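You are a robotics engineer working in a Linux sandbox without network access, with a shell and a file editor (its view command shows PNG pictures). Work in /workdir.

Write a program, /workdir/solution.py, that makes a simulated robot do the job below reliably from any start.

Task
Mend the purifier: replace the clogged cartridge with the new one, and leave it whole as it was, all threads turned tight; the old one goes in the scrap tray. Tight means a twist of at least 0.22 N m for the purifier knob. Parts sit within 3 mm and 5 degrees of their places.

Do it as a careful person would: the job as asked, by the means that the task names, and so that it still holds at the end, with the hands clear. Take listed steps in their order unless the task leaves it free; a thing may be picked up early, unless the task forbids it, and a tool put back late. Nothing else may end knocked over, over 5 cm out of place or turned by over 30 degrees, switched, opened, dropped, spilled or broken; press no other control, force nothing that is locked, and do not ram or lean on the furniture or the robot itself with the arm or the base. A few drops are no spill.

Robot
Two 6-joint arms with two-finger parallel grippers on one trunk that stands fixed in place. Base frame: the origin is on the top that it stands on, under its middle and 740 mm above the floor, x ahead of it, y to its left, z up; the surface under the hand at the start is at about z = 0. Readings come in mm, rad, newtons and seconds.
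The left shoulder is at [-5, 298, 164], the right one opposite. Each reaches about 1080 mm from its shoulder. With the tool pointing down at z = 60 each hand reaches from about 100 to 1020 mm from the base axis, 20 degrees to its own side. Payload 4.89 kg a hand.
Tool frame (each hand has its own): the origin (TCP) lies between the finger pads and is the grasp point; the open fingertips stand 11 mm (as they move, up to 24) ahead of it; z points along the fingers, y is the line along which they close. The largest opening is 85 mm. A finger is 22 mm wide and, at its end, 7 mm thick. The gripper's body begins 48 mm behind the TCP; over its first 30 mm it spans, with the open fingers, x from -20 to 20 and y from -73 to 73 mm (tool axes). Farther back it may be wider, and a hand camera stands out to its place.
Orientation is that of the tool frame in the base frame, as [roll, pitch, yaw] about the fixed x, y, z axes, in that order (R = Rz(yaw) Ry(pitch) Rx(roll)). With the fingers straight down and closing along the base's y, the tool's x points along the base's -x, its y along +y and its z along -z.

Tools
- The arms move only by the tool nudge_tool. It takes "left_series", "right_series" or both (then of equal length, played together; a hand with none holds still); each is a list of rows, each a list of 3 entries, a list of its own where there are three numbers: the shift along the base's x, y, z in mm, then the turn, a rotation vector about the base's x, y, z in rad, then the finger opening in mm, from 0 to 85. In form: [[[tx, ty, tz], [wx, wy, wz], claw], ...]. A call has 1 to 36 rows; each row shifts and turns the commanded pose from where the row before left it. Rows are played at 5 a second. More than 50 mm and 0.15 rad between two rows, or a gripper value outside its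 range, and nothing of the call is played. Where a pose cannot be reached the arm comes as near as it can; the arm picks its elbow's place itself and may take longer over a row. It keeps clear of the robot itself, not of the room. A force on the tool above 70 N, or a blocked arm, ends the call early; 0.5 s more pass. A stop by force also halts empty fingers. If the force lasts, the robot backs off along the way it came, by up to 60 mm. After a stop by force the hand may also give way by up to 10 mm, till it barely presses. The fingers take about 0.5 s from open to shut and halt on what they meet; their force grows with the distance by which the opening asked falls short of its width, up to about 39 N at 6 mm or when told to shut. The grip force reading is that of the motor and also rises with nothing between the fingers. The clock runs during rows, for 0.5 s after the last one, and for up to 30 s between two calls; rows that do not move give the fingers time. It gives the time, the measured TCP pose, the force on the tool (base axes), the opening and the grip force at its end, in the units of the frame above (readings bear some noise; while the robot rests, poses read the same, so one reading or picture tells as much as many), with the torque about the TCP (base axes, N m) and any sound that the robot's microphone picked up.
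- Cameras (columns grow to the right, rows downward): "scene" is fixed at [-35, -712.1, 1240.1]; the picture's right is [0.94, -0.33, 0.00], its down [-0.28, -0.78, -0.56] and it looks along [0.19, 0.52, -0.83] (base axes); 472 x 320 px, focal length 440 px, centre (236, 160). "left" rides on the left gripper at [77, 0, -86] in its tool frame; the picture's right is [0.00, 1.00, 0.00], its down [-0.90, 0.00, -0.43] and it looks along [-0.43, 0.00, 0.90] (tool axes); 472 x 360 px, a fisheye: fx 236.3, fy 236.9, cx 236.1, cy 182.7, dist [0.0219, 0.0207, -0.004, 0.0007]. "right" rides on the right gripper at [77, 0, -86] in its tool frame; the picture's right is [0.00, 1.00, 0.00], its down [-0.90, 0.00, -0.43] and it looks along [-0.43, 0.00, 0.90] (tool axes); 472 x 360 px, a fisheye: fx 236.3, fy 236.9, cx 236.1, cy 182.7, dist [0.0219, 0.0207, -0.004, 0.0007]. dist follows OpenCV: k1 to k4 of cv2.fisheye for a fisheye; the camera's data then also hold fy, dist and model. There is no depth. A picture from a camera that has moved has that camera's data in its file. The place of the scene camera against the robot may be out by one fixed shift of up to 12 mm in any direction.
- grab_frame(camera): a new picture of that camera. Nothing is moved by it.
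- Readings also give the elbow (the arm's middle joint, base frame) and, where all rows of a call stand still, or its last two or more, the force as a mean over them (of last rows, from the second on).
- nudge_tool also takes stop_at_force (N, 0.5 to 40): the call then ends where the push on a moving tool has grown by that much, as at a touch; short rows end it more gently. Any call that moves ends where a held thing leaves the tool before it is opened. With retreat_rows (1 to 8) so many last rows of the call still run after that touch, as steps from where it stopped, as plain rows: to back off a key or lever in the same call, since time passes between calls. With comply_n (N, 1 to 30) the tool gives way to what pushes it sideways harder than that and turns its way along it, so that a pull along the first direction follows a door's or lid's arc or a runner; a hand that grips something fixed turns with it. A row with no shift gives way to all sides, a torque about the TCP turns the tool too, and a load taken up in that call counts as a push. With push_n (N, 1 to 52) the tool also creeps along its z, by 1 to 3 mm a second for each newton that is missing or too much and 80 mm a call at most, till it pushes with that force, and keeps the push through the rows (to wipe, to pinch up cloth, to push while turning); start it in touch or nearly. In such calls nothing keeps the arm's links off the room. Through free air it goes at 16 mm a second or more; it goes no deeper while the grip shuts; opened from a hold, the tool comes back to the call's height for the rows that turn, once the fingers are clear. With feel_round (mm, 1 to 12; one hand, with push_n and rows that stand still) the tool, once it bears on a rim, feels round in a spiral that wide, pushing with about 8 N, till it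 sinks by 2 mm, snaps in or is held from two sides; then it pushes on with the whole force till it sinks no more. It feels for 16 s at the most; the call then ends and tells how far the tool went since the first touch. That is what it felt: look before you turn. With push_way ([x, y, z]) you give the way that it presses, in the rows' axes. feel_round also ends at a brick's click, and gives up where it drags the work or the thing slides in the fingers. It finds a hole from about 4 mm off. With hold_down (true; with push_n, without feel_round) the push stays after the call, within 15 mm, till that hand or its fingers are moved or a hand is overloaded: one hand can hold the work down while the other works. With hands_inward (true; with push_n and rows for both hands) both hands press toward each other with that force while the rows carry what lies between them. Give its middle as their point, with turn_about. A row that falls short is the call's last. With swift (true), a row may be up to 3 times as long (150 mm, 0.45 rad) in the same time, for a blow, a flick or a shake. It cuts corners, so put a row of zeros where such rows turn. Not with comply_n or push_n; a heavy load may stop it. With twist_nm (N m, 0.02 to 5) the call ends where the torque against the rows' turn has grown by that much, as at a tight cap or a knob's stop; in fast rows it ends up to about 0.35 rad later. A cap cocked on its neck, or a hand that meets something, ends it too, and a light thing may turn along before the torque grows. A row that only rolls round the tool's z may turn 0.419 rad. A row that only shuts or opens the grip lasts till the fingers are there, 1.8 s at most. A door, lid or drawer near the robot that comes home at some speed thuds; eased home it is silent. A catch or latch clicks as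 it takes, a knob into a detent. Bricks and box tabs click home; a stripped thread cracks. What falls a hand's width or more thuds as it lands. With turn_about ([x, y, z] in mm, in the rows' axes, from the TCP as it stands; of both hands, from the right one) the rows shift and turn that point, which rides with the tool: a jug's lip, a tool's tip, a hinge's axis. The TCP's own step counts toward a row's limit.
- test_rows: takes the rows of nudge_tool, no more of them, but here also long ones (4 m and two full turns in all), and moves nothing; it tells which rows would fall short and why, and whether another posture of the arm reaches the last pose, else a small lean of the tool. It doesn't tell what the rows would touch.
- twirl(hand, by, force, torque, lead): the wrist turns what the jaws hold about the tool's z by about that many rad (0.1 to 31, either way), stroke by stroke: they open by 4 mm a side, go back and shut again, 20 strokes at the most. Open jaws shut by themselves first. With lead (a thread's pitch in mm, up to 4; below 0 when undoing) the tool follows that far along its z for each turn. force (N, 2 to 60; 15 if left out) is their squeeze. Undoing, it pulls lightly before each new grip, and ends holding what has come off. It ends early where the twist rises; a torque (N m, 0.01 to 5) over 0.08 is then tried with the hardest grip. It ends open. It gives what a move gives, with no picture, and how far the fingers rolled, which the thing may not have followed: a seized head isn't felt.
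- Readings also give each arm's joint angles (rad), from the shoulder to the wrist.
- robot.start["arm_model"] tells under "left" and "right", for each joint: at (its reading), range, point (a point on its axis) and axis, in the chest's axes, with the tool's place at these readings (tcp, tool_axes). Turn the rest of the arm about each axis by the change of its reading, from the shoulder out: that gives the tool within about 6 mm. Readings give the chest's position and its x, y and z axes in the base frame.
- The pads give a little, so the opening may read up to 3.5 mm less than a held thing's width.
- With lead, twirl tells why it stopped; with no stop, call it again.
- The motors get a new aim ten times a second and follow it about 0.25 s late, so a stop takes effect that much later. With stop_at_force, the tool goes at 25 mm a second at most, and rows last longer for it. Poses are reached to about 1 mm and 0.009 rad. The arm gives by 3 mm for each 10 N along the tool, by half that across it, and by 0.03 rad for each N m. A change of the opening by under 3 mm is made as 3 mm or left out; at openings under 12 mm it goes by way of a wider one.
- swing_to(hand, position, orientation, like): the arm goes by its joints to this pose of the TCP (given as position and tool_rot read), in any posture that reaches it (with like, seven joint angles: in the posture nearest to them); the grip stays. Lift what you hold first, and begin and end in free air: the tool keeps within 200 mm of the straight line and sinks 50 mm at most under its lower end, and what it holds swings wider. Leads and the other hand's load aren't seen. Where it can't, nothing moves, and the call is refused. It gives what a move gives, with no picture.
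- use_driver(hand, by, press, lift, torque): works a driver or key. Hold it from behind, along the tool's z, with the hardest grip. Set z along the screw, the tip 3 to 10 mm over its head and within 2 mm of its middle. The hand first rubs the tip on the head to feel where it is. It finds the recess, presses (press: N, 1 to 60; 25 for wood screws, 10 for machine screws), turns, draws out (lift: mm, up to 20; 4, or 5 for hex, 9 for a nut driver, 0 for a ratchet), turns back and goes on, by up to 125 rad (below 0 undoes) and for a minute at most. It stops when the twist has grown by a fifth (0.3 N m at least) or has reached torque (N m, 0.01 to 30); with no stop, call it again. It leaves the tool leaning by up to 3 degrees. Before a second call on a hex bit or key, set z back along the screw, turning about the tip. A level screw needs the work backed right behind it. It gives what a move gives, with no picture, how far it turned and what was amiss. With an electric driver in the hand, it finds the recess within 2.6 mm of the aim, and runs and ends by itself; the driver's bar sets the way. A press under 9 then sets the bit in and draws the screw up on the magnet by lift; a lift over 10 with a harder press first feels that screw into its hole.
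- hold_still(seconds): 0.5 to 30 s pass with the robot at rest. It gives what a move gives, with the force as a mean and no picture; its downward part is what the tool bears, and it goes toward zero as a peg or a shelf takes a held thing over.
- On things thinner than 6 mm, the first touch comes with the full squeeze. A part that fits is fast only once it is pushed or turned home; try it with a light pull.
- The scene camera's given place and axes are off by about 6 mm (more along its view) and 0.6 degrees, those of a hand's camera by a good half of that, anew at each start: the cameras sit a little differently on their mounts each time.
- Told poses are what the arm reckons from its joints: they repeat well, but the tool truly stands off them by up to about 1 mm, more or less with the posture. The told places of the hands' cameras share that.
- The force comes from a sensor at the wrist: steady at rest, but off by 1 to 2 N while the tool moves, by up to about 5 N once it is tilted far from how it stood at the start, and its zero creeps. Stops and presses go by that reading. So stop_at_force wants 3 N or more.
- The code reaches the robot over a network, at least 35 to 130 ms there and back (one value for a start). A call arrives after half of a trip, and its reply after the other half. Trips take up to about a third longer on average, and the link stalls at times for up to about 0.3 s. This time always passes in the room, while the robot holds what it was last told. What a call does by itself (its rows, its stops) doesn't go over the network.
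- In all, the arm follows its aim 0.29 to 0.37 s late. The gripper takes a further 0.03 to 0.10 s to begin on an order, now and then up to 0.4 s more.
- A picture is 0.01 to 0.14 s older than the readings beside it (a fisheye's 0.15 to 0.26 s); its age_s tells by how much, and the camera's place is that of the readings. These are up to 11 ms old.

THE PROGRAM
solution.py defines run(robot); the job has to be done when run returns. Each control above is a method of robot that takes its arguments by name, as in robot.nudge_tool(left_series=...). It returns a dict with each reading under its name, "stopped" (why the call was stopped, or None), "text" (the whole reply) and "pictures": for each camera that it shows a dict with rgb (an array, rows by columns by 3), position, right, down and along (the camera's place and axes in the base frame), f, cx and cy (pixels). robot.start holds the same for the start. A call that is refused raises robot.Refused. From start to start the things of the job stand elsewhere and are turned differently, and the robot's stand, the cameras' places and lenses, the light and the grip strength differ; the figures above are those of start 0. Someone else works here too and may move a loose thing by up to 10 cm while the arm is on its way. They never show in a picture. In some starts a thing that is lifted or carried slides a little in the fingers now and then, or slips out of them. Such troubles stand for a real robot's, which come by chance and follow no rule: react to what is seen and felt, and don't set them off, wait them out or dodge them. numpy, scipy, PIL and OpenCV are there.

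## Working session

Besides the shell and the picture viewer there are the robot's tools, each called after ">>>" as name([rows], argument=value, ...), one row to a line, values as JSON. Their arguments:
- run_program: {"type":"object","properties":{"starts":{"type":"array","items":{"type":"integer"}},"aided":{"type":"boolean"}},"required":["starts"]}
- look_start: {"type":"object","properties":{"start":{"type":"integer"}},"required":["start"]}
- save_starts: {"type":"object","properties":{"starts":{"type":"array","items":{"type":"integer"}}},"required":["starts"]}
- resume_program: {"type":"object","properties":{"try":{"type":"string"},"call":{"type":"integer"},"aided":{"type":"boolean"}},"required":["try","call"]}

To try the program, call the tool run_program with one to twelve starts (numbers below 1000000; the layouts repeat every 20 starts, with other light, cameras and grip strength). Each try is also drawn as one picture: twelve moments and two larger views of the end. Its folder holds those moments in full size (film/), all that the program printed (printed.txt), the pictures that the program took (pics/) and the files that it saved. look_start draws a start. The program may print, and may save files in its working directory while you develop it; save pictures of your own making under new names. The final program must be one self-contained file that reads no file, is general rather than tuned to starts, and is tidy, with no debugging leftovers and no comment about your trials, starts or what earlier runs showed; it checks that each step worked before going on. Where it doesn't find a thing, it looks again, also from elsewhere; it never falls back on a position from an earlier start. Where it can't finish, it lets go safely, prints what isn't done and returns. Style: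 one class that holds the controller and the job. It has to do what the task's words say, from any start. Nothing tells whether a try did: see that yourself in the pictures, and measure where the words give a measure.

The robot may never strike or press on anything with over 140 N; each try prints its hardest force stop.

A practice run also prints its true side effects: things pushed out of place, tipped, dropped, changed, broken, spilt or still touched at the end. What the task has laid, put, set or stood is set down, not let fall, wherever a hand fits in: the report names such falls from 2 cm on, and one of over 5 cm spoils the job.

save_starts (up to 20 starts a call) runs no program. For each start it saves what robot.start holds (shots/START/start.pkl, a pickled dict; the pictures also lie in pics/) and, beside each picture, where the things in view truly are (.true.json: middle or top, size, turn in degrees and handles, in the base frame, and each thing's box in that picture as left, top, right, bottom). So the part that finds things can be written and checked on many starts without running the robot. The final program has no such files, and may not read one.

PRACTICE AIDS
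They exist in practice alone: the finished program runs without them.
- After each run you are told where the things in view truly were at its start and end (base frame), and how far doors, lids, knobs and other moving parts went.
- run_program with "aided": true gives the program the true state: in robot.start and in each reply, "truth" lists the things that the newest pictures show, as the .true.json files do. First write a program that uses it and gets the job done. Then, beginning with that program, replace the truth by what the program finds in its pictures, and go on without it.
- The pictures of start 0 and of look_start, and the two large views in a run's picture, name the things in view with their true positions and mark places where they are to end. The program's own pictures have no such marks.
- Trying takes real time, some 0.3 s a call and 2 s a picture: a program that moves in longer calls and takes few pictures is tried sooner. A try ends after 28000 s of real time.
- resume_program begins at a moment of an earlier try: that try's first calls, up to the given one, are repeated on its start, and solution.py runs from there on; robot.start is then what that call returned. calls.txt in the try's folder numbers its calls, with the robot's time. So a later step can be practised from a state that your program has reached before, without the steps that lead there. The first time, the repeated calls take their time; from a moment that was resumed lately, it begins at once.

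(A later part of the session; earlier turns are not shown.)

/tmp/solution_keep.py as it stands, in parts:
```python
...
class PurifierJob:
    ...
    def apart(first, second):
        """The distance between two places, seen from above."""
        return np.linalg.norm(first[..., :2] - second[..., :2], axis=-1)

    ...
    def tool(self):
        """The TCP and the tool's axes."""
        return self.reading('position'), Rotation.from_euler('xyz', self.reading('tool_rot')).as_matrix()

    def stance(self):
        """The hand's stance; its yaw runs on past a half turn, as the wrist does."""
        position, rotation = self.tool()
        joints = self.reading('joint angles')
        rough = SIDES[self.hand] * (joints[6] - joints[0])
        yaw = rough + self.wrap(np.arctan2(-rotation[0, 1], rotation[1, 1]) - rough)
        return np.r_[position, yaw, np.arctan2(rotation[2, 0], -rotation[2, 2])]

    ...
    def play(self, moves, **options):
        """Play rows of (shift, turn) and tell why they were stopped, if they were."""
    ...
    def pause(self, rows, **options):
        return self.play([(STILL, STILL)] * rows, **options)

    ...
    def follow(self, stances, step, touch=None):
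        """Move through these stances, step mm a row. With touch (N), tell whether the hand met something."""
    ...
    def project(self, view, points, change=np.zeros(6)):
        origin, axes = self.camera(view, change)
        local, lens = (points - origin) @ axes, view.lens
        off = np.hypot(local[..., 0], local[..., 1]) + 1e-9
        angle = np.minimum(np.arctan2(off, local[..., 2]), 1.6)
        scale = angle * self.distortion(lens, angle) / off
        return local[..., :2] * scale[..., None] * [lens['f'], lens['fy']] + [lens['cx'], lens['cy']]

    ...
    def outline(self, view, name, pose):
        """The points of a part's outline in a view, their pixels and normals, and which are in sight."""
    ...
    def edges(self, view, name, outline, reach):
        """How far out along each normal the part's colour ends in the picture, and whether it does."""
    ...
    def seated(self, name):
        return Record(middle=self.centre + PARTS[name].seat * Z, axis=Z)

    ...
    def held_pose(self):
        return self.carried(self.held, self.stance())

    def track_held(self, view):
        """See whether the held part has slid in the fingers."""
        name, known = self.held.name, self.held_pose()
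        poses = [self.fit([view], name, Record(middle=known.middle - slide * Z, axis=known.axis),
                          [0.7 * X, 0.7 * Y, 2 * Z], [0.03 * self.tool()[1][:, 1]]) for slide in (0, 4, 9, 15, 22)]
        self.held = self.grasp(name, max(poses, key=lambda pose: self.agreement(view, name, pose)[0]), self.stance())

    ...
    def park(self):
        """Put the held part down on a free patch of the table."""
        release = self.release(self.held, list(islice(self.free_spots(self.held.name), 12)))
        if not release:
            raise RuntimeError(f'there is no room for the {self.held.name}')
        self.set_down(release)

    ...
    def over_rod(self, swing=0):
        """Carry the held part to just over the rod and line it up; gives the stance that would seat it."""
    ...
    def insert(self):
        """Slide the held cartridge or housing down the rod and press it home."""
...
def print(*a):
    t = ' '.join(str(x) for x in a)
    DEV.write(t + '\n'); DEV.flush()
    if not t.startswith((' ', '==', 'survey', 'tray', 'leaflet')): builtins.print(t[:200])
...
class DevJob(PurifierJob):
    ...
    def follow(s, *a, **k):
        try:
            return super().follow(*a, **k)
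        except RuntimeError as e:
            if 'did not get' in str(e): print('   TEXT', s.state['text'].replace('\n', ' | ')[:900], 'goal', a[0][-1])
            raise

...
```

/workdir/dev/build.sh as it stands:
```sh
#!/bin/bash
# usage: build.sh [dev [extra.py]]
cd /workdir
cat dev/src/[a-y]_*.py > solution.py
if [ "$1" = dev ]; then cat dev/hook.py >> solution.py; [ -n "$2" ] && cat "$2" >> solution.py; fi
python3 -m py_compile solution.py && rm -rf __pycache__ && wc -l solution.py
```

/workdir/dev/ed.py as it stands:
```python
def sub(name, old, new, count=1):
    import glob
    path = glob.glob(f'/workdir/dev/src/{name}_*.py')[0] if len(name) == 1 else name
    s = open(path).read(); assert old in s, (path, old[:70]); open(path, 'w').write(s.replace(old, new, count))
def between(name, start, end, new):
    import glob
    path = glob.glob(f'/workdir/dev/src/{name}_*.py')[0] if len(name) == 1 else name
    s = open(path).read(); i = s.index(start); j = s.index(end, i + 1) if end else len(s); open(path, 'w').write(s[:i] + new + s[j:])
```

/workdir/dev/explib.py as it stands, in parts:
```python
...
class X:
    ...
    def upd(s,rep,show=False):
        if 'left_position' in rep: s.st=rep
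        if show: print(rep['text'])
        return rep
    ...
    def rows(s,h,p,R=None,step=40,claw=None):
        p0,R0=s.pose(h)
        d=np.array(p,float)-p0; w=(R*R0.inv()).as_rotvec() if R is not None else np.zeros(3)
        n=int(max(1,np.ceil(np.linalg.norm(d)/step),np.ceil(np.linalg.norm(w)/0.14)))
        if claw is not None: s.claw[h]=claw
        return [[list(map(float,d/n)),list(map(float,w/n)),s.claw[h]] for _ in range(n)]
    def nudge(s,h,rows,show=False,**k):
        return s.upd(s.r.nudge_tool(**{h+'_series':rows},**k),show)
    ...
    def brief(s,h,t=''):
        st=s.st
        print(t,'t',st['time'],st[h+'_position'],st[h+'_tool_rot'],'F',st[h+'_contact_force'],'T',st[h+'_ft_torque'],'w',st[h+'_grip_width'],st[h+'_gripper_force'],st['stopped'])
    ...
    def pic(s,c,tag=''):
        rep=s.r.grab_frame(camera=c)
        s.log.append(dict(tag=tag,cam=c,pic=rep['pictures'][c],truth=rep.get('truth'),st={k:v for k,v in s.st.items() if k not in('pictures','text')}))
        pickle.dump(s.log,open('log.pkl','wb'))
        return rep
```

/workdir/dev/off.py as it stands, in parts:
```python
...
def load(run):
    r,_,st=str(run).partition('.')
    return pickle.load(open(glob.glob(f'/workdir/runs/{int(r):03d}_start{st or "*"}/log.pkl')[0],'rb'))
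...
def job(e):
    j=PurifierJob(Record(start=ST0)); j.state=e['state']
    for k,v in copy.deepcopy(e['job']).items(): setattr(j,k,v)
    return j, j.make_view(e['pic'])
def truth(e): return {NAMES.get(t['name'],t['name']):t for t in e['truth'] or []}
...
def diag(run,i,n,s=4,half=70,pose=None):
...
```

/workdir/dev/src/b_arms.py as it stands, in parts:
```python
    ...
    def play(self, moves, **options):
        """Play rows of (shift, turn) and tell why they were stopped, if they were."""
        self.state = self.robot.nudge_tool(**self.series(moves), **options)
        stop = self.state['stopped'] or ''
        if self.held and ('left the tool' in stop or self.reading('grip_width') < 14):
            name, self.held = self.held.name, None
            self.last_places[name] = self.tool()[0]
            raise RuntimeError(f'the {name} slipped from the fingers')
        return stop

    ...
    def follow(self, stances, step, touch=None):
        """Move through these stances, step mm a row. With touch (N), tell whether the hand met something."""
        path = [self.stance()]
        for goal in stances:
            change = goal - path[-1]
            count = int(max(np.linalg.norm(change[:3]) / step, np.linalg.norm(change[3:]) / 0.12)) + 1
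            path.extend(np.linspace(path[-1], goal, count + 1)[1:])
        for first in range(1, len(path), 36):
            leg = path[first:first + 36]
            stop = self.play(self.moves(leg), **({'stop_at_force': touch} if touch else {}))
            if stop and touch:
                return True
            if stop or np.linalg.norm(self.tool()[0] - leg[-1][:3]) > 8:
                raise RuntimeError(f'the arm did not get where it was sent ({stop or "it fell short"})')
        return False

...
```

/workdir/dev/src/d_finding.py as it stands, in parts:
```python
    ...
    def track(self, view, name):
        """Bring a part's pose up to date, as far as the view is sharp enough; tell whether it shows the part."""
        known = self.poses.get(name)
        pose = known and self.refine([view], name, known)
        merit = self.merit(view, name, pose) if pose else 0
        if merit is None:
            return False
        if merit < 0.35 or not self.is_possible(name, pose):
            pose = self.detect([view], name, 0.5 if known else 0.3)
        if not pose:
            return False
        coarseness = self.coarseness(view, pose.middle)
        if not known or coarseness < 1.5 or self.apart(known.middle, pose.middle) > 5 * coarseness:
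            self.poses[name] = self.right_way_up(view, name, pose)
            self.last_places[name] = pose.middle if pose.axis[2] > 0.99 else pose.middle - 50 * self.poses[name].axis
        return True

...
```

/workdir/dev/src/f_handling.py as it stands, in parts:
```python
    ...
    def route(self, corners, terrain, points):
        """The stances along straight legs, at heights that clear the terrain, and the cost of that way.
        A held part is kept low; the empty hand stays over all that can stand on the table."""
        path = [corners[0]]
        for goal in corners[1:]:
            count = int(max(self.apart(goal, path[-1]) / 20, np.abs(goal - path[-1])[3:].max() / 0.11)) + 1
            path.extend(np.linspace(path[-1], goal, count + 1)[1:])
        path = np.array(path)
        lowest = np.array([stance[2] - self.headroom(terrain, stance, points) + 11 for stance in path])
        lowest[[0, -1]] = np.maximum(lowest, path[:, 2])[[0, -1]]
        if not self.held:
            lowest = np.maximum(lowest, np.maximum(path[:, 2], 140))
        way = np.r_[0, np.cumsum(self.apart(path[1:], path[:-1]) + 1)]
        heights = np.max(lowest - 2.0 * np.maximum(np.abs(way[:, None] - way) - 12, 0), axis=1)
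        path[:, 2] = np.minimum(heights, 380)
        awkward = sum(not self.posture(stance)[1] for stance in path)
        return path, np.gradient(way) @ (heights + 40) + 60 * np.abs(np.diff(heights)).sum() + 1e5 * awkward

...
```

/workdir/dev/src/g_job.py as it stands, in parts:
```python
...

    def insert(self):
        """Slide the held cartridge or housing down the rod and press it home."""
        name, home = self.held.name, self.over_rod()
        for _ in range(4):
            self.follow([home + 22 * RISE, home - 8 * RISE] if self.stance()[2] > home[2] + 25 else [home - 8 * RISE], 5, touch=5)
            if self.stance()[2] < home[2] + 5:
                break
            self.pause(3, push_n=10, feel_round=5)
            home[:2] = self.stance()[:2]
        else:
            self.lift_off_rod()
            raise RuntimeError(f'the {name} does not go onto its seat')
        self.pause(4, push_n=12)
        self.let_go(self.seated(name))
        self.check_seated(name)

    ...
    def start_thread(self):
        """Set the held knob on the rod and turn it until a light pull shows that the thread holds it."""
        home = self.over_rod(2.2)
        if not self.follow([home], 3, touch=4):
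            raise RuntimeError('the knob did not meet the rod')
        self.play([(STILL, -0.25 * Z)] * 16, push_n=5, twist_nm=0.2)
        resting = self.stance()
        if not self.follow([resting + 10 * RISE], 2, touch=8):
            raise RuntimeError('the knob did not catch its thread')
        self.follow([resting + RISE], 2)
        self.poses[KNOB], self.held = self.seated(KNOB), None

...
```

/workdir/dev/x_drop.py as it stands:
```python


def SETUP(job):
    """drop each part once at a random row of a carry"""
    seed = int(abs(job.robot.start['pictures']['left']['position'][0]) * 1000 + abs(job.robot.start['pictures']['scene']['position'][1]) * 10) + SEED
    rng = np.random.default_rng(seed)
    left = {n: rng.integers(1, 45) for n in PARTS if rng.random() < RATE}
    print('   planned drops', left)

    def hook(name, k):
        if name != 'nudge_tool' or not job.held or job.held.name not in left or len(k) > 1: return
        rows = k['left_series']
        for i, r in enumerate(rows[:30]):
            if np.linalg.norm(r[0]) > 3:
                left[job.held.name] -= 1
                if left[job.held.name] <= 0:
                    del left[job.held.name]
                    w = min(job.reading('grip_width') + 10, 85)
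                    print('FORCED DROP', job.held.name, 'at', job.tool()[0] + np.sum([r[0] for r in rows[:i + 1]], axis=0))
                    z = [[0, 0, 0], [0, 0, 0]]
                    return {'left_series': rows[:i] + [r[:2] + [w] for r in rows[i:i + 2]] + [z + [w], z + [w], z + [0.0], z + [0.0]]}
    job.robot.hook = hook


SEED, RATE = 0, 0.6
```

```bash
cd /workdir; cat > /tmp/a.py <<'E'
import sys; sys.path.insert(0,'dev')
from off import *
mech={10:1.76,14:1.75,7:1.05,17:1.5,3:1.6,11:1.2,12:0.1,15:0.4,16:-0.3,18:0.6,19:0.8,13:2.2}
def jfit(self, views, poses, shifts, mount, reaches=(10,6,4,2.5,2.5)):
    ways=np.array([np.r_[w,np.zeros(9)] for w in shifts]+[np.r_[np.zeros(6),w] for w in mount]); total=np.zeros(len(ways))
    for reach in reaches:
        system,error=np.eye(len(ways)),-total
        for view in views:
          for name,pose in poses.items():
            o=self.outline(view,name,pose)
            if len(o.points)<12: continue
            off,found=self.edges(view,name,o,reach)
            sl=np.array([1e3*np.sum((self.project(view,o.points+w[:3],w[6:])-o.pixels)*o.normals,axis=1) for w in 1e-3*ways])
            wt=found/(1+(off/(0.35*reach))**2)
            system+=(sl*wt)@sl.T; error=error+(sl*wt)@off
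        step=np.linalg.solve(system,error); total+=step; ch=step@ways
        poses={n:Record(middle=p.middle+ch[:3],axis=Z) for n,p in poses.items()}
        self.mount=self.mount+ch[6:]
    return poses
res=[]
for s in mech:
    L=load(f'17.{s}')
    zs=[e['state']['left_position'][2] for e in L]
    k0=[i for i,e in enumerate(L) if e['job']['centre'] is not None][0]
    close=[i for i in range(k0,len(L)) if abs(zs[i]-157)<3 and not L[i]['job']['held']][0]
    idx=[i for i,e in enumerate(L) if e['job']['held'] and e['job']['held'].name==KNOB]
    ih=[k for k in idx if zs[k]>170 and k>20][0]
    views=[job(L[i])[1] for i in range(k0,k0+6)]; vc=job(L[close])[1]
    out=[]
    for vs,names in ((views,[HOUSING]),(views,[HOUSING,KNOB]),(views+[vc],[HOUSING,KNOB])):
        j,_=job(L[close]); 
        for _ in range(2):
            p=jfit(j,vs,{n:j.seated(n) for n in names},[20*X,20*Y],np.diag([4,4,4,.008,.008,.008]))
            j.centre=p[HOUSING].middle*[1,1,0]; j.poses={n:j.seated(n) for n in (KNOB,HOUSING,OLD)}
        j2,v=job(L[ih]); j2.mount=j.mount; j2.centre=j.centre
        for _ in range(6): j2.track_held(v)
        tc=truth(L[close])[HOUSING]['centre']
        out+=[j2.held.middle[0]-mech[s],j2.held.middle[2],*(j.centre-tc)[:2]]
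    print(s,np.array(out),j.mount*[1,1,1,1e3,1e3,1e3]); res.append(out)
print(np.mean(res,0)); print(np.std(res,0))
E
python3 /tmp/a.py
```

```text
10 [ 0.15 15.83 -0.15 -0.82  0.45 16.26  0.07 -0.78  0.39 16.21  0.03 -0.79] [ 0.35 -0.    4.41 -5.95 -0.91  3.45]
14 [-0.68 14.16  0.93 -0.01 -0.19 14.92  1.    0.03 -0.12 14.75  1.01  0.05] [-1.83  1.22  3.34 -7.27  3.22  1.88]
7 [-2.39 15.79  0.43  0.17 -1.44 15.5   0.5   0.3  -1.39 15.89  0.47  0.24] [-0.28 -2.64 -4.12 -4.27 -0.65 -3.77]
17 [ 0.44 14.93 -0.29 -0.99  0.88 15.44 -0.25 -0.95  0.69 15.79 -0.25 -0.98] [-2.44 -0.68  6.93 -4.89  3.13  3.96]
3 [-0.37 14.4  -0.47 -0.36  0.14 14.62 -0.39 -0.28  0.03 15.   -0.39 -0.29] [-3.21 -0.78 -0.79 -8.37  3.77  2.97]
11 [-0.56 14.43 -1.19 -0.68  0.04 14.56 -1.1  -0.6  -0.06 15.22 -1.01 -0.65] [ 0.07 -5.95  3.07  0.31  4.27 11.44]
12 [-1.79 15.58  0.18  1.42 -1.31 15.89  0.09  1.38 -0.93 15.66  0.09  1.36] [ 0.2  -0.93 -7.17 -7.69 -0.03 -2.25]
15 [ 0.48 14.19  0.85  0.28  0.83 14.6   0.83  0.31  1.02 14.63  0.81  0.21] [ -1.34  -3.78  -1.63  -7.79  -1.38 -11.11]
16 [ 0.05 14.15 -1.27 -0.16  0.03 15.33 -1.13 -0.09  0.16 14.99 -1.11 -0.05] [ 0.22  0.66 -1.23 -4.06  0.97  0.5 ]
18 [-2.16 15.59 -0.26  0.83 -1.23 15.58 -0.27  0.8  -1.29 15.81 -0.27  0.79] [ -1.65  -1.4   -0.22 -11.72   3.24  -1.33]
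19 [ 0.54 15.26 -0.25 -0.9   0.86 15.72 -0.23 -0.91  0.89 15.66 -0.24 -0.93] [-0.74 -4.07 -7.11  3.68  1.49 -4.42]
13 [-1.13 15.11  0.36 -0.21 -0.32 15.27  0.61 -0.16 -0.37 15.43  0.57 -0.18] [ -0.8   -3.    -1.54 -12.38  -2.13  -8.73]
[-0.62 14.95 -0.09 -0.12 -0.11 15.31 -0.02 -0.08 -0.08 15.42 -0.02 -0.1 ]
[1.   0.63 0.66 0.69 0.8  0.52 0.66 0.68 0.77 0.48 0.63 0.67]
```

```bash
cd /workdir; (cat dev/explib.py; cat <<'E'
def run(robot):
    x=X(robot); h='left'; x.claw[h]=0.0
    p0,R=x.pose(h); S=[[0,0,0],[0,0,0],0.0]
    def truth(tag):
        rep=x.pic(h); t=[t for t in rep['truth'] if 'knob' in t['name']][0]
        p,R=x.pose(h); print('   ',tag,'knob',t['centre'],t['tilt'],'inhand',np.round(R.inv().apply(np.array(t['centre'])-p),1))
    truth('start')
    for k,(dx,dy) in enumerate([(0,-1.5),(0,0),(3.5,1.5),(0,-2),(-2.5,0),(0,6),(0,-1.5)]):
        c=np.array([285.1+dx,-129.7+dy,177])
        for _ in range(2): rep=x.nudge(h,x.rows(h,c,R,10)+[S]*2)
        x.nudge(h,x.rows(h,c-[0,0,20],R,1),stop_at_force=3); x.brief(h,'touch %s %s'%(dx,dy))
        rep=x.nudge(h,[S]*3,push_n=5,feel_round=4); x.brief(h,'  feel')
        if not rep['stopped']: print(rep['text'][-400:])
        rep=x.nudge(h,[S]*5,push_n=5,comply_n=2); x.brief(h,'  comply')
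        if k==6: break
        p,_=x.pose(h); x.nudge(h,x.rows(h,[p[0],p[1],177],R,5)); truth('after')
    x.nudge(h,[[[0,0,0],[0,0,-.25],0.0]]*16,push_n=5,twist_nm=0.2,turn_about=[285.3-x.pose(h)[0][0],-130.2-x.pose(h)[0][1],0]); x.brief(h,'turn'); truth('turned')
    x.nudge(h,[[[0,0,1.5],[0,0,0],0.0]]*7,stop_at_force=8); x.brief(h,'pull')
E
) > solution.py
```

```text
(no output)
```

>>> resume_program(try="017_start13", call=282, aided=true)

```text
start 13: the program ran to its end; ended at 713 s after 51 calls; force stops 0; side effects: wf knob is still touched; picture: runs/019_start13/film.png
truly, at the start (base frame, mm): new cartridge middle [219.0, -254.0, 48.0], turned 116.0 degrees; purifier housing middle [285.0, -130.0, 78.0], turned -90.0 degrees; purifier knob middle [285.0, -130.0, 142.0], turned -90.0 degrees; scrap tray top [201.0, 235.0, 4.0], turned 61.0 degrees; purifier leaflet middle [577.0, 60.0, 133.0], turned -99.0 degrees
truly, at the end (base frame, mm): purifier housing middle [285.0, -130.0, 78.0], turned -51.0 degrees; purifier knob middle [285.0, -130.0, 149.0], turned 180.0 degrees; clogged cartridge middle [196.0, 245.0, 52.0], turned 158.0 degrees; scrap tray top [201.0, 235.0, 4.0], turned 61.0 degrees; purifier leaflet middle [577.0, 60.0, 133.0], turned -99.0 degrees; scrap tray middle [201.0, 235.0, 15.0], turned -119.0 degrees
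5.3, -129.5, 164.5] [3.136, -0.017, -1.908] F [0.1, -1.4, 0.9] T [0.01, 0.0, 0.0] w 33.7 34.9 stopped in row 3 (left hand): it sank and bears again, or is held from two sides; the commanded pose is now the measured one
  comply t 666.7 [285.3, -129.5, 164.5] [3.136, -0.017, -1.908] F [-0.8, 0.1, 5.5] T [0.07, -0.01, 0.01] w 33.7 34.6 None
    after knob [285.0, -130.0, 160.0] 0 inhand [ 0.4  0.  15. ]
touch 0 6 t 674.3 [285.2, -123.7, 165.0] [3.136, -0.018, -1.908] F [-0.1, -1.0, 1.0] T [0.13, -0.03, -0.01] w 33.7 35.0 stopped in row 15 (left hand): the force on the tool changed by as much as was asked; the commanded pose now lies on the row's line, as far along as the tool got
  feel t 691.6 [285.2, -128.6, 164.7] [3.138, -0.012, -1.907] F [1.3, -8.4, 1.6] T [-0.06, -0.1, -0.02] w 33.7 34.3 None
que: [-0.03, -0.05, 0.02]
right_grip_width: 85.1
right_gripper_force: 0.0
right_joint angles: [0.803, -0.143, 0.0, 0.565, 0.422, 1.574, 0.0]
right_elbow: [12.9, -458.9, 585.0]
left joints allow a turn about the tool's z of: [5.236, -0.873]
the left tool went since the first touch: [-0.1, -4.8, -0.2]
chest position: [-0.2, -0.0, 164.1]
chest axes: [[1.0, 0.0, 0.0], [0.0, 1.0, 0.0], [0.0, 0.0, 1.0]]
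  comply t 693.3 [285.4, -128.9, 164.7] [3.135, -0.007, -1.907] F [-0.7, -0.1, 3.3] T [0.05, -0.05, -0.03] w 33.7 34.6 None
    after knob [285.0, -130.0, 160.0] 0 inhand [ 1.2 -0.2 15.6]
touch 0 -1.5 t 700.8 [285.3, -129.3, 164.7] [3.133, -0.012, -1.904] F [0.0, 2.7, 1.3] T [0.17, -0.07, 0.0] w 33.7 35.0 stopped in row 14 (left hand): the force on the tool changed by as much as was asked; the commanded pose now lies on the row's line, as far along as the tool got
  feel t 705.5 [285.3, -129.3, 164.7] [3.135, -0.016, -1.904] F [-0.5, -1.2, 1.1] T [0.11, -0.09, -0.02] w 33.7 34.7 stopped in row 3 (left hand): it sank and bears again, or is held from two sides; the commanded pose is now the measured one
  comply t 707.2 [285.3, -129.3, 164.6] [3.136, -0.014, -1.904] F [-0.6, -0.6, 3.1] T [0.12, -0.1, 0.02] w 33.7 34.4 None
turn t 711.4 [284.4, -130.1, 163.8] [3.138, -0.014, 0.377] F [-4.1, 4.3, 6.5] T [0.14, -0.03, 0.02] w 33.7 35.1 None
    turned knob [285.0, -130.0, 149.0] 0 inhand [ 0.4  0.1 14.8]
pull t 713.2 [284.3, -130.0, 163.8] [3.138, -0.014, 0.378] F [-0.9, -0.2, -0.2] T [0.13, -0.03, -0.03] w 33.7 34.6 stopped in row 6 (left hand): the force on the tool changed by as much as was asked; the commanded pose now lies on the row's line, as far along as the tool got
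```

```bash
cd /workdir; cut -c1-165 runs/019_start13/printed.txt
```

```text
    start knob [285.0, -131.0, 163.0] 1 inhand [ 1.7 -0.4 14.7]
touch 0 -1.5 t 592.6 [286.0, -130.9, 164.9] [3.136, -0.019, -1.901] F [-0.7, -0.7, 0.9] T [0.07, -0.14, 0.0] w 33.7 35.2 stopped in row 15 (left hand): the force on 
  feel t 609.9 [285.4, -128.6, 164.3] [3.14, -0.023, -1.894] F [-0.7, 7.2, 2.8] T [0.14, -0.01, -0.03] w 33.7 34.5 None
rque: [-0.03, -0.04, 0.01]
right_grip_width: 85.1
right_gripper_force: 0.0
right_joint angles: [0.803, -0.143, 0.0, 0.565, 0.422, 1.574, 0.0]
right_elbow: [12.9, -458.9, 585.0]
left joints allow a turn about the tool's z of: [5.236, -0.873]
the left tool went since the first touch: [-0.4, 2.5, -0.7]
chest position: [-0.2, -0.0, 164.1]
chest axes: [[1.0, 0.0, 0.0], [0.0, 1.0, 0.0], [0.0, 0.0, 1.0]]
  comply t 611.6 [285.5, -128.4, 164.2] [-3.14, -0.031, -1.894] F [-0.8, 1.1, 5.4] T [0.02, -0.01, -0.02] w 33.7 34.9 None
    after knob [285.0, -130.0, 161.0] 1 inhand [ 1.3 -0.1 14.6]
touch 0 0 t 619.0 [285.3, -128.9, 164.2] [3.136, -0.012, -1.899] F [-0.3, -0.3, 1.1] T [0.03, -0.12, 0.0] w 33.7 34.5 stopped in row 14 (left hand): the force on the
  feel t 623.2 [285.3, -128.9, 164.2] [3.136, -0.014, -1.901] F [0.3, -1.2, 1.0] T [0.03, -0.11, -0.01] w 33.7 34.6 stopped in row 3 (left hand): it sank and bears a
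  comply t 625.0 [285.3, -128.9, 164.2] [3.137, -0.012, -1.901] F [-1.0, -0.3, 3.4] T [0.06, -0.15, -0.01] w 33.7 34.7 None
    after knob [285.0, -130.0, 161.0] 0 inhand [ 0.6 -0.2 14.8]
touch 3.5 1.5 t 632.6 [288.2, -128.5, 164.7] [3.137, -0.012, -1.9] F [-0.2, -0.8, 0.9] T [0.08, -0.06, -0.01] w 33.7 35.1 stopped in row 15 (left hand): the force on
  feel t 637.2 [285.3, -129.0, 164.2] [3.137, -0.014, -1.901] F [0.1, -2.0, 0.8] T [0.14, -0.05, -0.02] w 33.7 34.5 stopped in row 3 (left hand): it sank and bears a
  comply t 639.0 [285.3, -129.0, 164.2] [3.137, -0.014, -1.901] F [-0.7, -0.3, 5.2] T [0.15, -0.04, -0.02] w 33.7 34.2 None
    after knob [285.0, -130.0, 161.0] 0 inhand [ 0.9  0.  14.7]
touch 0 -2 t 646.5 [285.2, -129.2, 164.3] [3.134, -0.015, -1.899] F [0.3, 2.3, 1.2] T [0.15, -0.04, -0.02] w 33.7 35.2 stopped in row 15 (left hand): the force on th
  feel t 651.3 [285.2, -129.2, 164.3] [3.135, -0.017, -1.9] F [-0.9, -0.9, 1.0] T [0.12, -0.08, -0.01] w 33.7 34.4 stopped in row 3 (left hand): it sank and bears ag
  comply t 653.0 [285.2, -129.2, 164.3] [3.135, -0.017, -1.9] F [-1.4, 0.1, 5.2] T [0.14, -0.1, -0.02] w 33.7 34.9 None
    after knob [285.0, -130.0, 161.0] 0 inhand [ 0.5  0.  14.6]
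touch -2.5 0 t 660.4 [285.2, -129.4, 164.5] [3.136, -0.017, -1.899] F [2.6, -1.8, 0.7] T [0.09, -0.13, 0.0] w 33.7 34.7 stopped in row 14 (left hand): the force on t
  feel t 665.0 [285.3, -129.5, 164.5] [3.136, -0.017, -1.908] F [0.1, -1.4, 0.9] T [0.01, 0.0, 0.0] w 33.7 34.9 stopped in row 3 (left hand): it sank and bears again
  comply t 666.7 [285.3, -129.5, 164.5] [3.136, -0.017, -1.908] F [-0.8, 0.1, 5.5] T [0.07, -0.01, 0.01] w 33.7 34.6 None
    after knob [285.0, -130.0, 160.0] 0 inhand [ 0.4  0.  15. ]
touch 0 6 t 674.3 [285.2, -123.7, 165.0] [3.136, -0.018, -1.908] F [-0.1, -1.0, 1.0] T [0.13, -0.03, -0.01] w 33.7 35.0 stopped in row 15 (left hand): the force on t
  feel t 691.6 [285.2, -128.6, 164.7] [3.138, -0.012, -1.907] F [1.3, -8.4, 1.6] T [-0.06, -0.1, -0.02] w 33.7 34.3 None
que: [-0.03, -0.05, 0.02]
right_grip_width: 85.1
right_gripper_force: 0.0
right_joint angles: [0.803, -0.143, 0.0, 0.565, 0.422, 1.574, 0.0]
right_elbow: [12.9, -458.9, 585.0]
left joints allow a turn about the tool's z of: [5.236, -0.873]
the left tool went since the first touch: [-0.1, -4.8, -0.2]
chest position: [-0.2, -0.0, 164.1]
chest axes: [[1.0, 0.0, 0.0], [0.0, 1.0, 0.0], [0.0, 0.0, 1.0]]
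  comply t 693.3 [285.4, -128.9, 164.7] [3.135, -0.007, -1.907] F [-0.7, -0.1, 3.3] T [0.05, -0.05, -0.03] w 33.7 34.6 None
    after knob [285.0, -130.0, 160.0] 0 inhand [ 1.2 -0.2 15.6]
touch 0 -1.5 t 700.8 [285.3, -129.3, 164.7] [3.133, -0.012, -1.904] F [0.0, 2.7, 1.3] T [0.17, -0.07, 0.0] w 33.7 35.0 stopped in row 14 (left hand): the force on th
  feel t 705.5 [285.3, -129.3, 164.7] [3.135, -0.016, -1.904] F [-0.5, -1.2, 1.1] T [0.11, -0.09, -0.02] w 33.7 34.7 stopped in row 3 (left hand): it sank and bears 
  comply t 707.2 [285.3, -129.3, 164.6] [3.136, -0.014, -1.904] F [-0.6, -0.6, 3.1] T [0.12, -0.1, 0.02] w 33.7 34.4 None
turn t 711.4 [284.4, -130.1, 163.8] [3.138, -0.014, 0.377] F [-4.1, 4.3, 6.5] T [0.14, -0.03, 0.02] w 33.7 35.1 None
    turned knob [285.0, -130.0, 149.0] 0 inhand [ 0.4  0.1 14.8]
pull t 713.2 [284.3, -130.0, 163.8] [3.138, -0.014, 0.378] F [-0.9, -0.2, -0.2] T [0.13, -0.03, -0.03] w 33.7 34.6 stopped in row 6 (left hand): the force on the too
```

```bash
cd /workdir; cat > /tmp/e.py <<'E'
import sys; sys.path.insert(0,'dev')
from ed import *
sub('g','''    def insert(self):''','''    def feel_onto_rod(self, push, reach):
        """Feel round for the hole in the held part, then give way until nothing pushes sideways."""
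        self.pause(3, push_n=push, feel_round=reach)
        self.pause(5, push_n=push, comply_n=2)

    def insert(self):''')
sub('g','''            self.pause(3, push_n=10, feel_round=5)
''','''            self.feel_onto_rod(10, 5)
''')
between('g','''        home = self.over_rod(2.2)''','''        self.follow([resting + RISE], 2)''','''        if not self.follow([self.over_rod(2.2)], 1, touch=3):
            raise RuntimeError('the knob did not meet the rod')
        self.feel_onto_rod(5, 4)
        self.play([(STILL, -0.25 * Z)] * 16, push_n=5, twist_nm=0.2)
        resting = self.stance()
        if not self.follow([resting + 10 * RISE], 2, touch=8):
            self.park()
            raise RuntimeError('the knob did not catch its thread')
''')
E
python3 /tmp/e.py; grep -n -B12 -A25 "look 42 " runs/017_start1[037]/dev.txt | grep -E "0\.8\]|short|Setback|grip|release" | cut -c1-260
```

```text
runs/017_start10/dev.txt-91-   grip knob [266.  40.  25.] [-1.06, 0.0] open 63.2 tests 1 cpu 0.0
runs/017_start13/dev.txt-94-   grip housing [ 153. -155.   35.] [-1.21, 0.8] open 77.4 tests 1 cpu 0.0
runs/017_start13/dev.txt-95-   #192 look 40 t457 at [ 153.2 -154.6  140.5   -1.2    0.8] w 77.9
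runs/017_start13/dev.txt-99-Setback: the housing slipped from the fingers.
runs/017_start13/dev.txt-100-   #201 left hand out of reach, approached as far as the arm can: row 5 (row 5: joint 3 at its end (1 is at the shoulder); short by 6.0 mm and 0.0 rad)
runs/017_start13/dev.txt:101:   #203 look 42 t473 at [ 164.4 -185.5  335.    -1.2    0.8] w 59.7
runs/017_start13/dev.txt-103-   grip housing [ 146. -135.   38.] [-1.19, -0.3] open 85 tests 1 cpu 0.0
runs/017_start13/dev.txt-105-     seen housing [ 148.8 -146.2   27.2] ax [-37  93   3] agr 0.95/1.00 fill 1.00 | err [-0.2 -0.2 -0.8] tilt 90
runs/017_start13/dev.txt-107-Setback: the housing is no longer between the fingers.
runs/017_start13/dev.txt-108-   grip housing [ 159. -172.   35.] [-1.19, 0.8] open 77.4 tests 1 cpu 0.0
runs/017_start13/dev.txt-109-   #218 look 45 t495 at [ 159.2 -172.3  139.8   -1.2    0.8] w 77.2
runs/017_start13/dev.txt-112-   #227 look 47 t508 at [ 172.3 -204.    80.8   -1.2    0.8] w 56.8
runs/017_start13/dev.txt-114-   release housing [ 139. -126.   83.] [-1.48, -0.74] axis [-0.  0.  1.]
runs/017_start13/dev.txt-116-     HELD [13.5  0.  25. ] housing [ 140.9 -132.5   93.2] ax [  0  -1 100] agr 0.91/0.69 fill 1.00 | err [-0.1 -1.5 -0.8] tilt 2 true in hand [14.1  0.2 23.4]
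runs/017_start13/dev.txt-120-   grip housing [ 140. -130.   92.] [-0.95, 0.0] open 85 tests 1 cpu 0.0
runs/017_start17/dev.txt-82-   #169 look 37 t448 at [  42.5 -168.2   79.7   -2.9   -0.8] w 57.7
runs/017_start17/dev.txt-84-   release housing [224. 119.  36.] [0.33, -0.86] axis [0.9 0.3 0. ]
runs/017_start17/dev.txt-90-   grip housing [283. 110.  36.] [0.3, 0.8] open 77.4 tests 1 cpu 0.0
runs/017_start17/dev.txt-91-   #184 look 40 t475 at [282.9 110.  140.4   0.3   0.8] w 78.0
runs/017_start17/dev.txt:94:   #194 look 42 t489 at [314.3 119.6  80.1   0.3   0.8] w 56.7
runs/017_start17/dev.txt-96-   release housing [ 132. -178.   82.] [-1.5, -0.74] axis [-0. -0.  1.]
runs/017_start17/dev.txt-102-   grip housing [ 132. -187.   92.] [-0.98, 0.0] open 85 tests 1 cpu 0.0
runs/017_start17/dev.txt-117-   grip knob [313.  40.  25.] [-0.98, 0.0] open 63.2 tests 1 cpu 0.0
```

```bash
cd /workdir; sed -n 84,124p runs/017_start13/dev.txt | cut -c1-260; sed -n 196,204p runs/017_start13/calls.txt
```

```text
     seen housing [ 140.7 -208.7   28. ] ax [-52 -86   0] agr 0.97/1.00 fill 1.00 | err [-0.3 -0.7 -1. ] tilt 90
   #172 t434 nudge_tool {'stop_at_force': 7} [ 140.4 -208.9   37.2] F [-0.5, -0.8, 0.6] T 0.01 w 84.8  | 
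   #178 look 37 t439 at [ 140.3 -209.    62.4   -2.1   -0. ] w 56.8
     HELD [-0.2  0.  11.1] housing [ 140.2 -209.2   51.3] ax [-52 -85  -2] agr 0.82/0.64 fill 1.00 | err [-0.8 -1.2 -1.7] tilt 90 true in hand [1.2 0.1 9.4]
   release housing [ 140. -132.   40.] [-1.22, -0.02] axis [ 0.3 -0.9  0. ]
   #182 look 38 t443 at [ 139.7 -131.9   78.5   -1.2   -0. ] w 56.8
     HELD [-0.3 -0.   9.9] housing [ 139.8 -132.3   68.6] ax [ 35 -94   1] agr 0.85/0.64 fill 1.00 | err [-0.2 -0.3 -0.4] tilt 89 true in hand [-0.   0.2  9.5]
   #183 t447 nudge_tool {'stop_at_force': 4} [ 139.9 -131.7   38.6] F [-0.7, -0.6, 1.1] T 0.01 w 56.8  | stopped in row 16 (left hand): touch
   #187 look 39 t451 at [ 139.6 -131.4  108.4   -1.2   -0. ] w 77.9
     seen housing [ 143.7 -129.6   28.5] ax [ 35 -94  -1] agr 0.94/1.00 fill 1.00 | err [ 0.7 -0.6 -0.5] tilt 90
   grip housing [ 153. -155.   35.] [-1.21, 0.8] open 77.4 tests 1 cpu 0.0
   #192 look 40 t457 at [ 153.2 -154.6  140.5   -1.2    0.8] w 77.9
     seen housing [ 143.8 -128.8   28.4] ax [ 35 -94   0] agr 1.00/1.00 fill 1.00 | err [ 0.8  0.2 -0.6] tilt 90
   #193 t462 nudge_tool {'stop_at_force': 7} [ 153.6 -154.9   34.2] F [-2.2, -0.9, 2.6] T -0.24 w 77.9  | 
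   #198 t467 nudge_tool {} [ 164.4 -186.6   81.3] F [-2.0, -0.2, 4.5] T -0.25 w 0.0  | stopped in row 6 (left hand): the held thing left the tool
Setback: the housing slipped from the fingers.
   #201 left hand out of reach, approached as far as the arm can: row 5 (row 5: joint 3 at its end (1 is at the shoulder); short by 6.0 mm and 0.0 rad)
   #203 look 42 t473 at [ 164.4 -185.5  335.    -1.2    0.8] w 59.7
     NEWPOSE housing [ 150.6 -145.6   28.2] ax [-37  93   0] agr 0.94/1.00 fill 1.00 | err [1.6 0.4 0.2] tilt 90
   grip housing [ 146. -135.   38.] [-1.19, -0.3] open 85 tests 1 cpu 0.0
   #208 look 43 t480 at [ 146.3 -135.1  140.3   -1.2   -0.3] w 85.1
     seen housing [ 148.8 -146.2   27.2] ax [-37  93   3] agr 0.95/1.00 fill 1.00 | err [-0.2 -0.2 -0.8] tilt 90
   #209 t485 nudge_tool {'stop_at_force': 7} [ 144.5 -135.9   35.9] F [-0.4, -0.4, 0.4] T 0.04 w 85.1  | 
Setback: the housing is no longer between the fingers.
   grip housing [ 159. -172.   35.] [-1.19, 0.8] open 77.4 tests 1 cpu 0.0
   #218 look 45 t495 at [ 159.2 -172.3  139.8   -1.2    0.8] w 77.2
     seen housing [ 149.1 -145.8   27.8] ax [ 37 -93   0] agr 1.00/1.00 fill 1.00 | err [ 0.1  0.2 -0.2] tilt 90
   #219 t500 nudge_tool {'stop_at_force': 7} [ 159.1 -171.1   34.2] F [-2.2, -0.4, 2.1] T -0.21 w 77.2  | 
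   #227 look 47 t508 at [ 172.3 -204.    80.8   -1.2    0.8] w 56.8
     HELD [14.5  0.  25.5] housing [ 161.8 -177.6   73.5] ax [ 37 -93   3] agr 0.63/0.69 fill 1.00 | err [-1.2  1.4 -0.5] tilt 90 true in hand [13.7  0.6 23.9]
   release housing [ 139. -126.   83.] [-1.48, -0.74] axis [-0.  0.  1.]
   #231 look 48 t513 at [ 140.3 -125.8  120.8   -1.5   -0.7] w 56.8
     HELD [13.5  0.  25. ] housing [ 140.9 -132.5   93.2] ax [  0  -1 100] agr 0.91/0.69 fill 1.00 | err [-0.1 -1.5 -0.8] tilt 2 true in hand [14.1  0.2 23.4]
   #232 t517 nudge_tool {'stop_at_force': 4} [ 139.4 -126.1   81.9] F [0.0, 0.3, 1.3] T 0.04 w 56.8  | stopped in row 16 (left hand): touch
   #236 look 49 t521 at [ 139.5 -126.1  151.6   -1.5   -0.7] w 78.5
     seen housing [ 139.7 -130.4   54. ] ax [  0   0 100] agr 0.81/1.00 fill 1.00 | err [-0.3 -1.4  0. ] tilt 0 hole 0.17
   grip housing [ 140. -130.   92.] [-0.95, 0.0] open 85 tests 1 cpu 0.0
   #241 look 50 t527 at [ 139.4 -130.3  158.    -1.     0. ] w 85.1
     seen housing [ 140.2 -129.5   54. ] ax [  0   0 100] agr 0.90/1.00 fill 0.93 | err [ 0.2 -0.5  0. ] tilt 0 hole 0.27
   #242 t531 nudge_tool {'stop_at_force': 7} [ 140.5 -128.9   91.6] F [-0.9, -1.1, 1.1] T 0.01 w 85.1  | 
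   #251 look 52 t539 at [ 140.5 -128.9  117.    -1.    -0. ] w 58.1
196 464.0 s nudge_tool
197 465.5 s nudge_tool
198 467.2 s nudge_tool
199 469.0 s nudge_tool
200 470.7 s nudge_tool
201 472.4 s nudge_tool
202 473.3 s nudge_tool
203 473.4 s grab_frame
204 473.7 s test_rows
```

```bash
cd /workdir; cat > /tmp/e.py <<'E'
import sys; sys.path.insert(0,'dev')
from ed import *
sub('b','''            name, self.held = self.held.name, None
            self.last_places[name] = self.tool()[0]
''','''            name, pose, self.held = self.held.name, self.held_pose(), None
            self.last_places[name] = pose.middle - 50 * pose.axis
''')
sub('b','''np.linalg.norm(self.tool()[0] - leg[-1][:3]) > 8:''','''np.linalg.norm((self.stance() - leg[-1]) * [1, 1, 1, 80, 80]) > 8:''')
sub('d','''pose.middle if pose.axis[2] > 0.99 else pose.middle - 50 * self.poses[name].axis''','''pose.middle - 50 * self.poses[name].axis''')
sub('f','''np.cumsum(self.apart(path[1:], path[:-1]) + 1)]''','''np.cumsum(np.linalg.norm(np.diff(path, axis=0) * [1, 1, 0, 60, 90], axis=1) + 1)]''')
E
python3 /tmp/e.py; dev/build.sh dev dev/x_drop.py
```

```text
1300 solution.py
```

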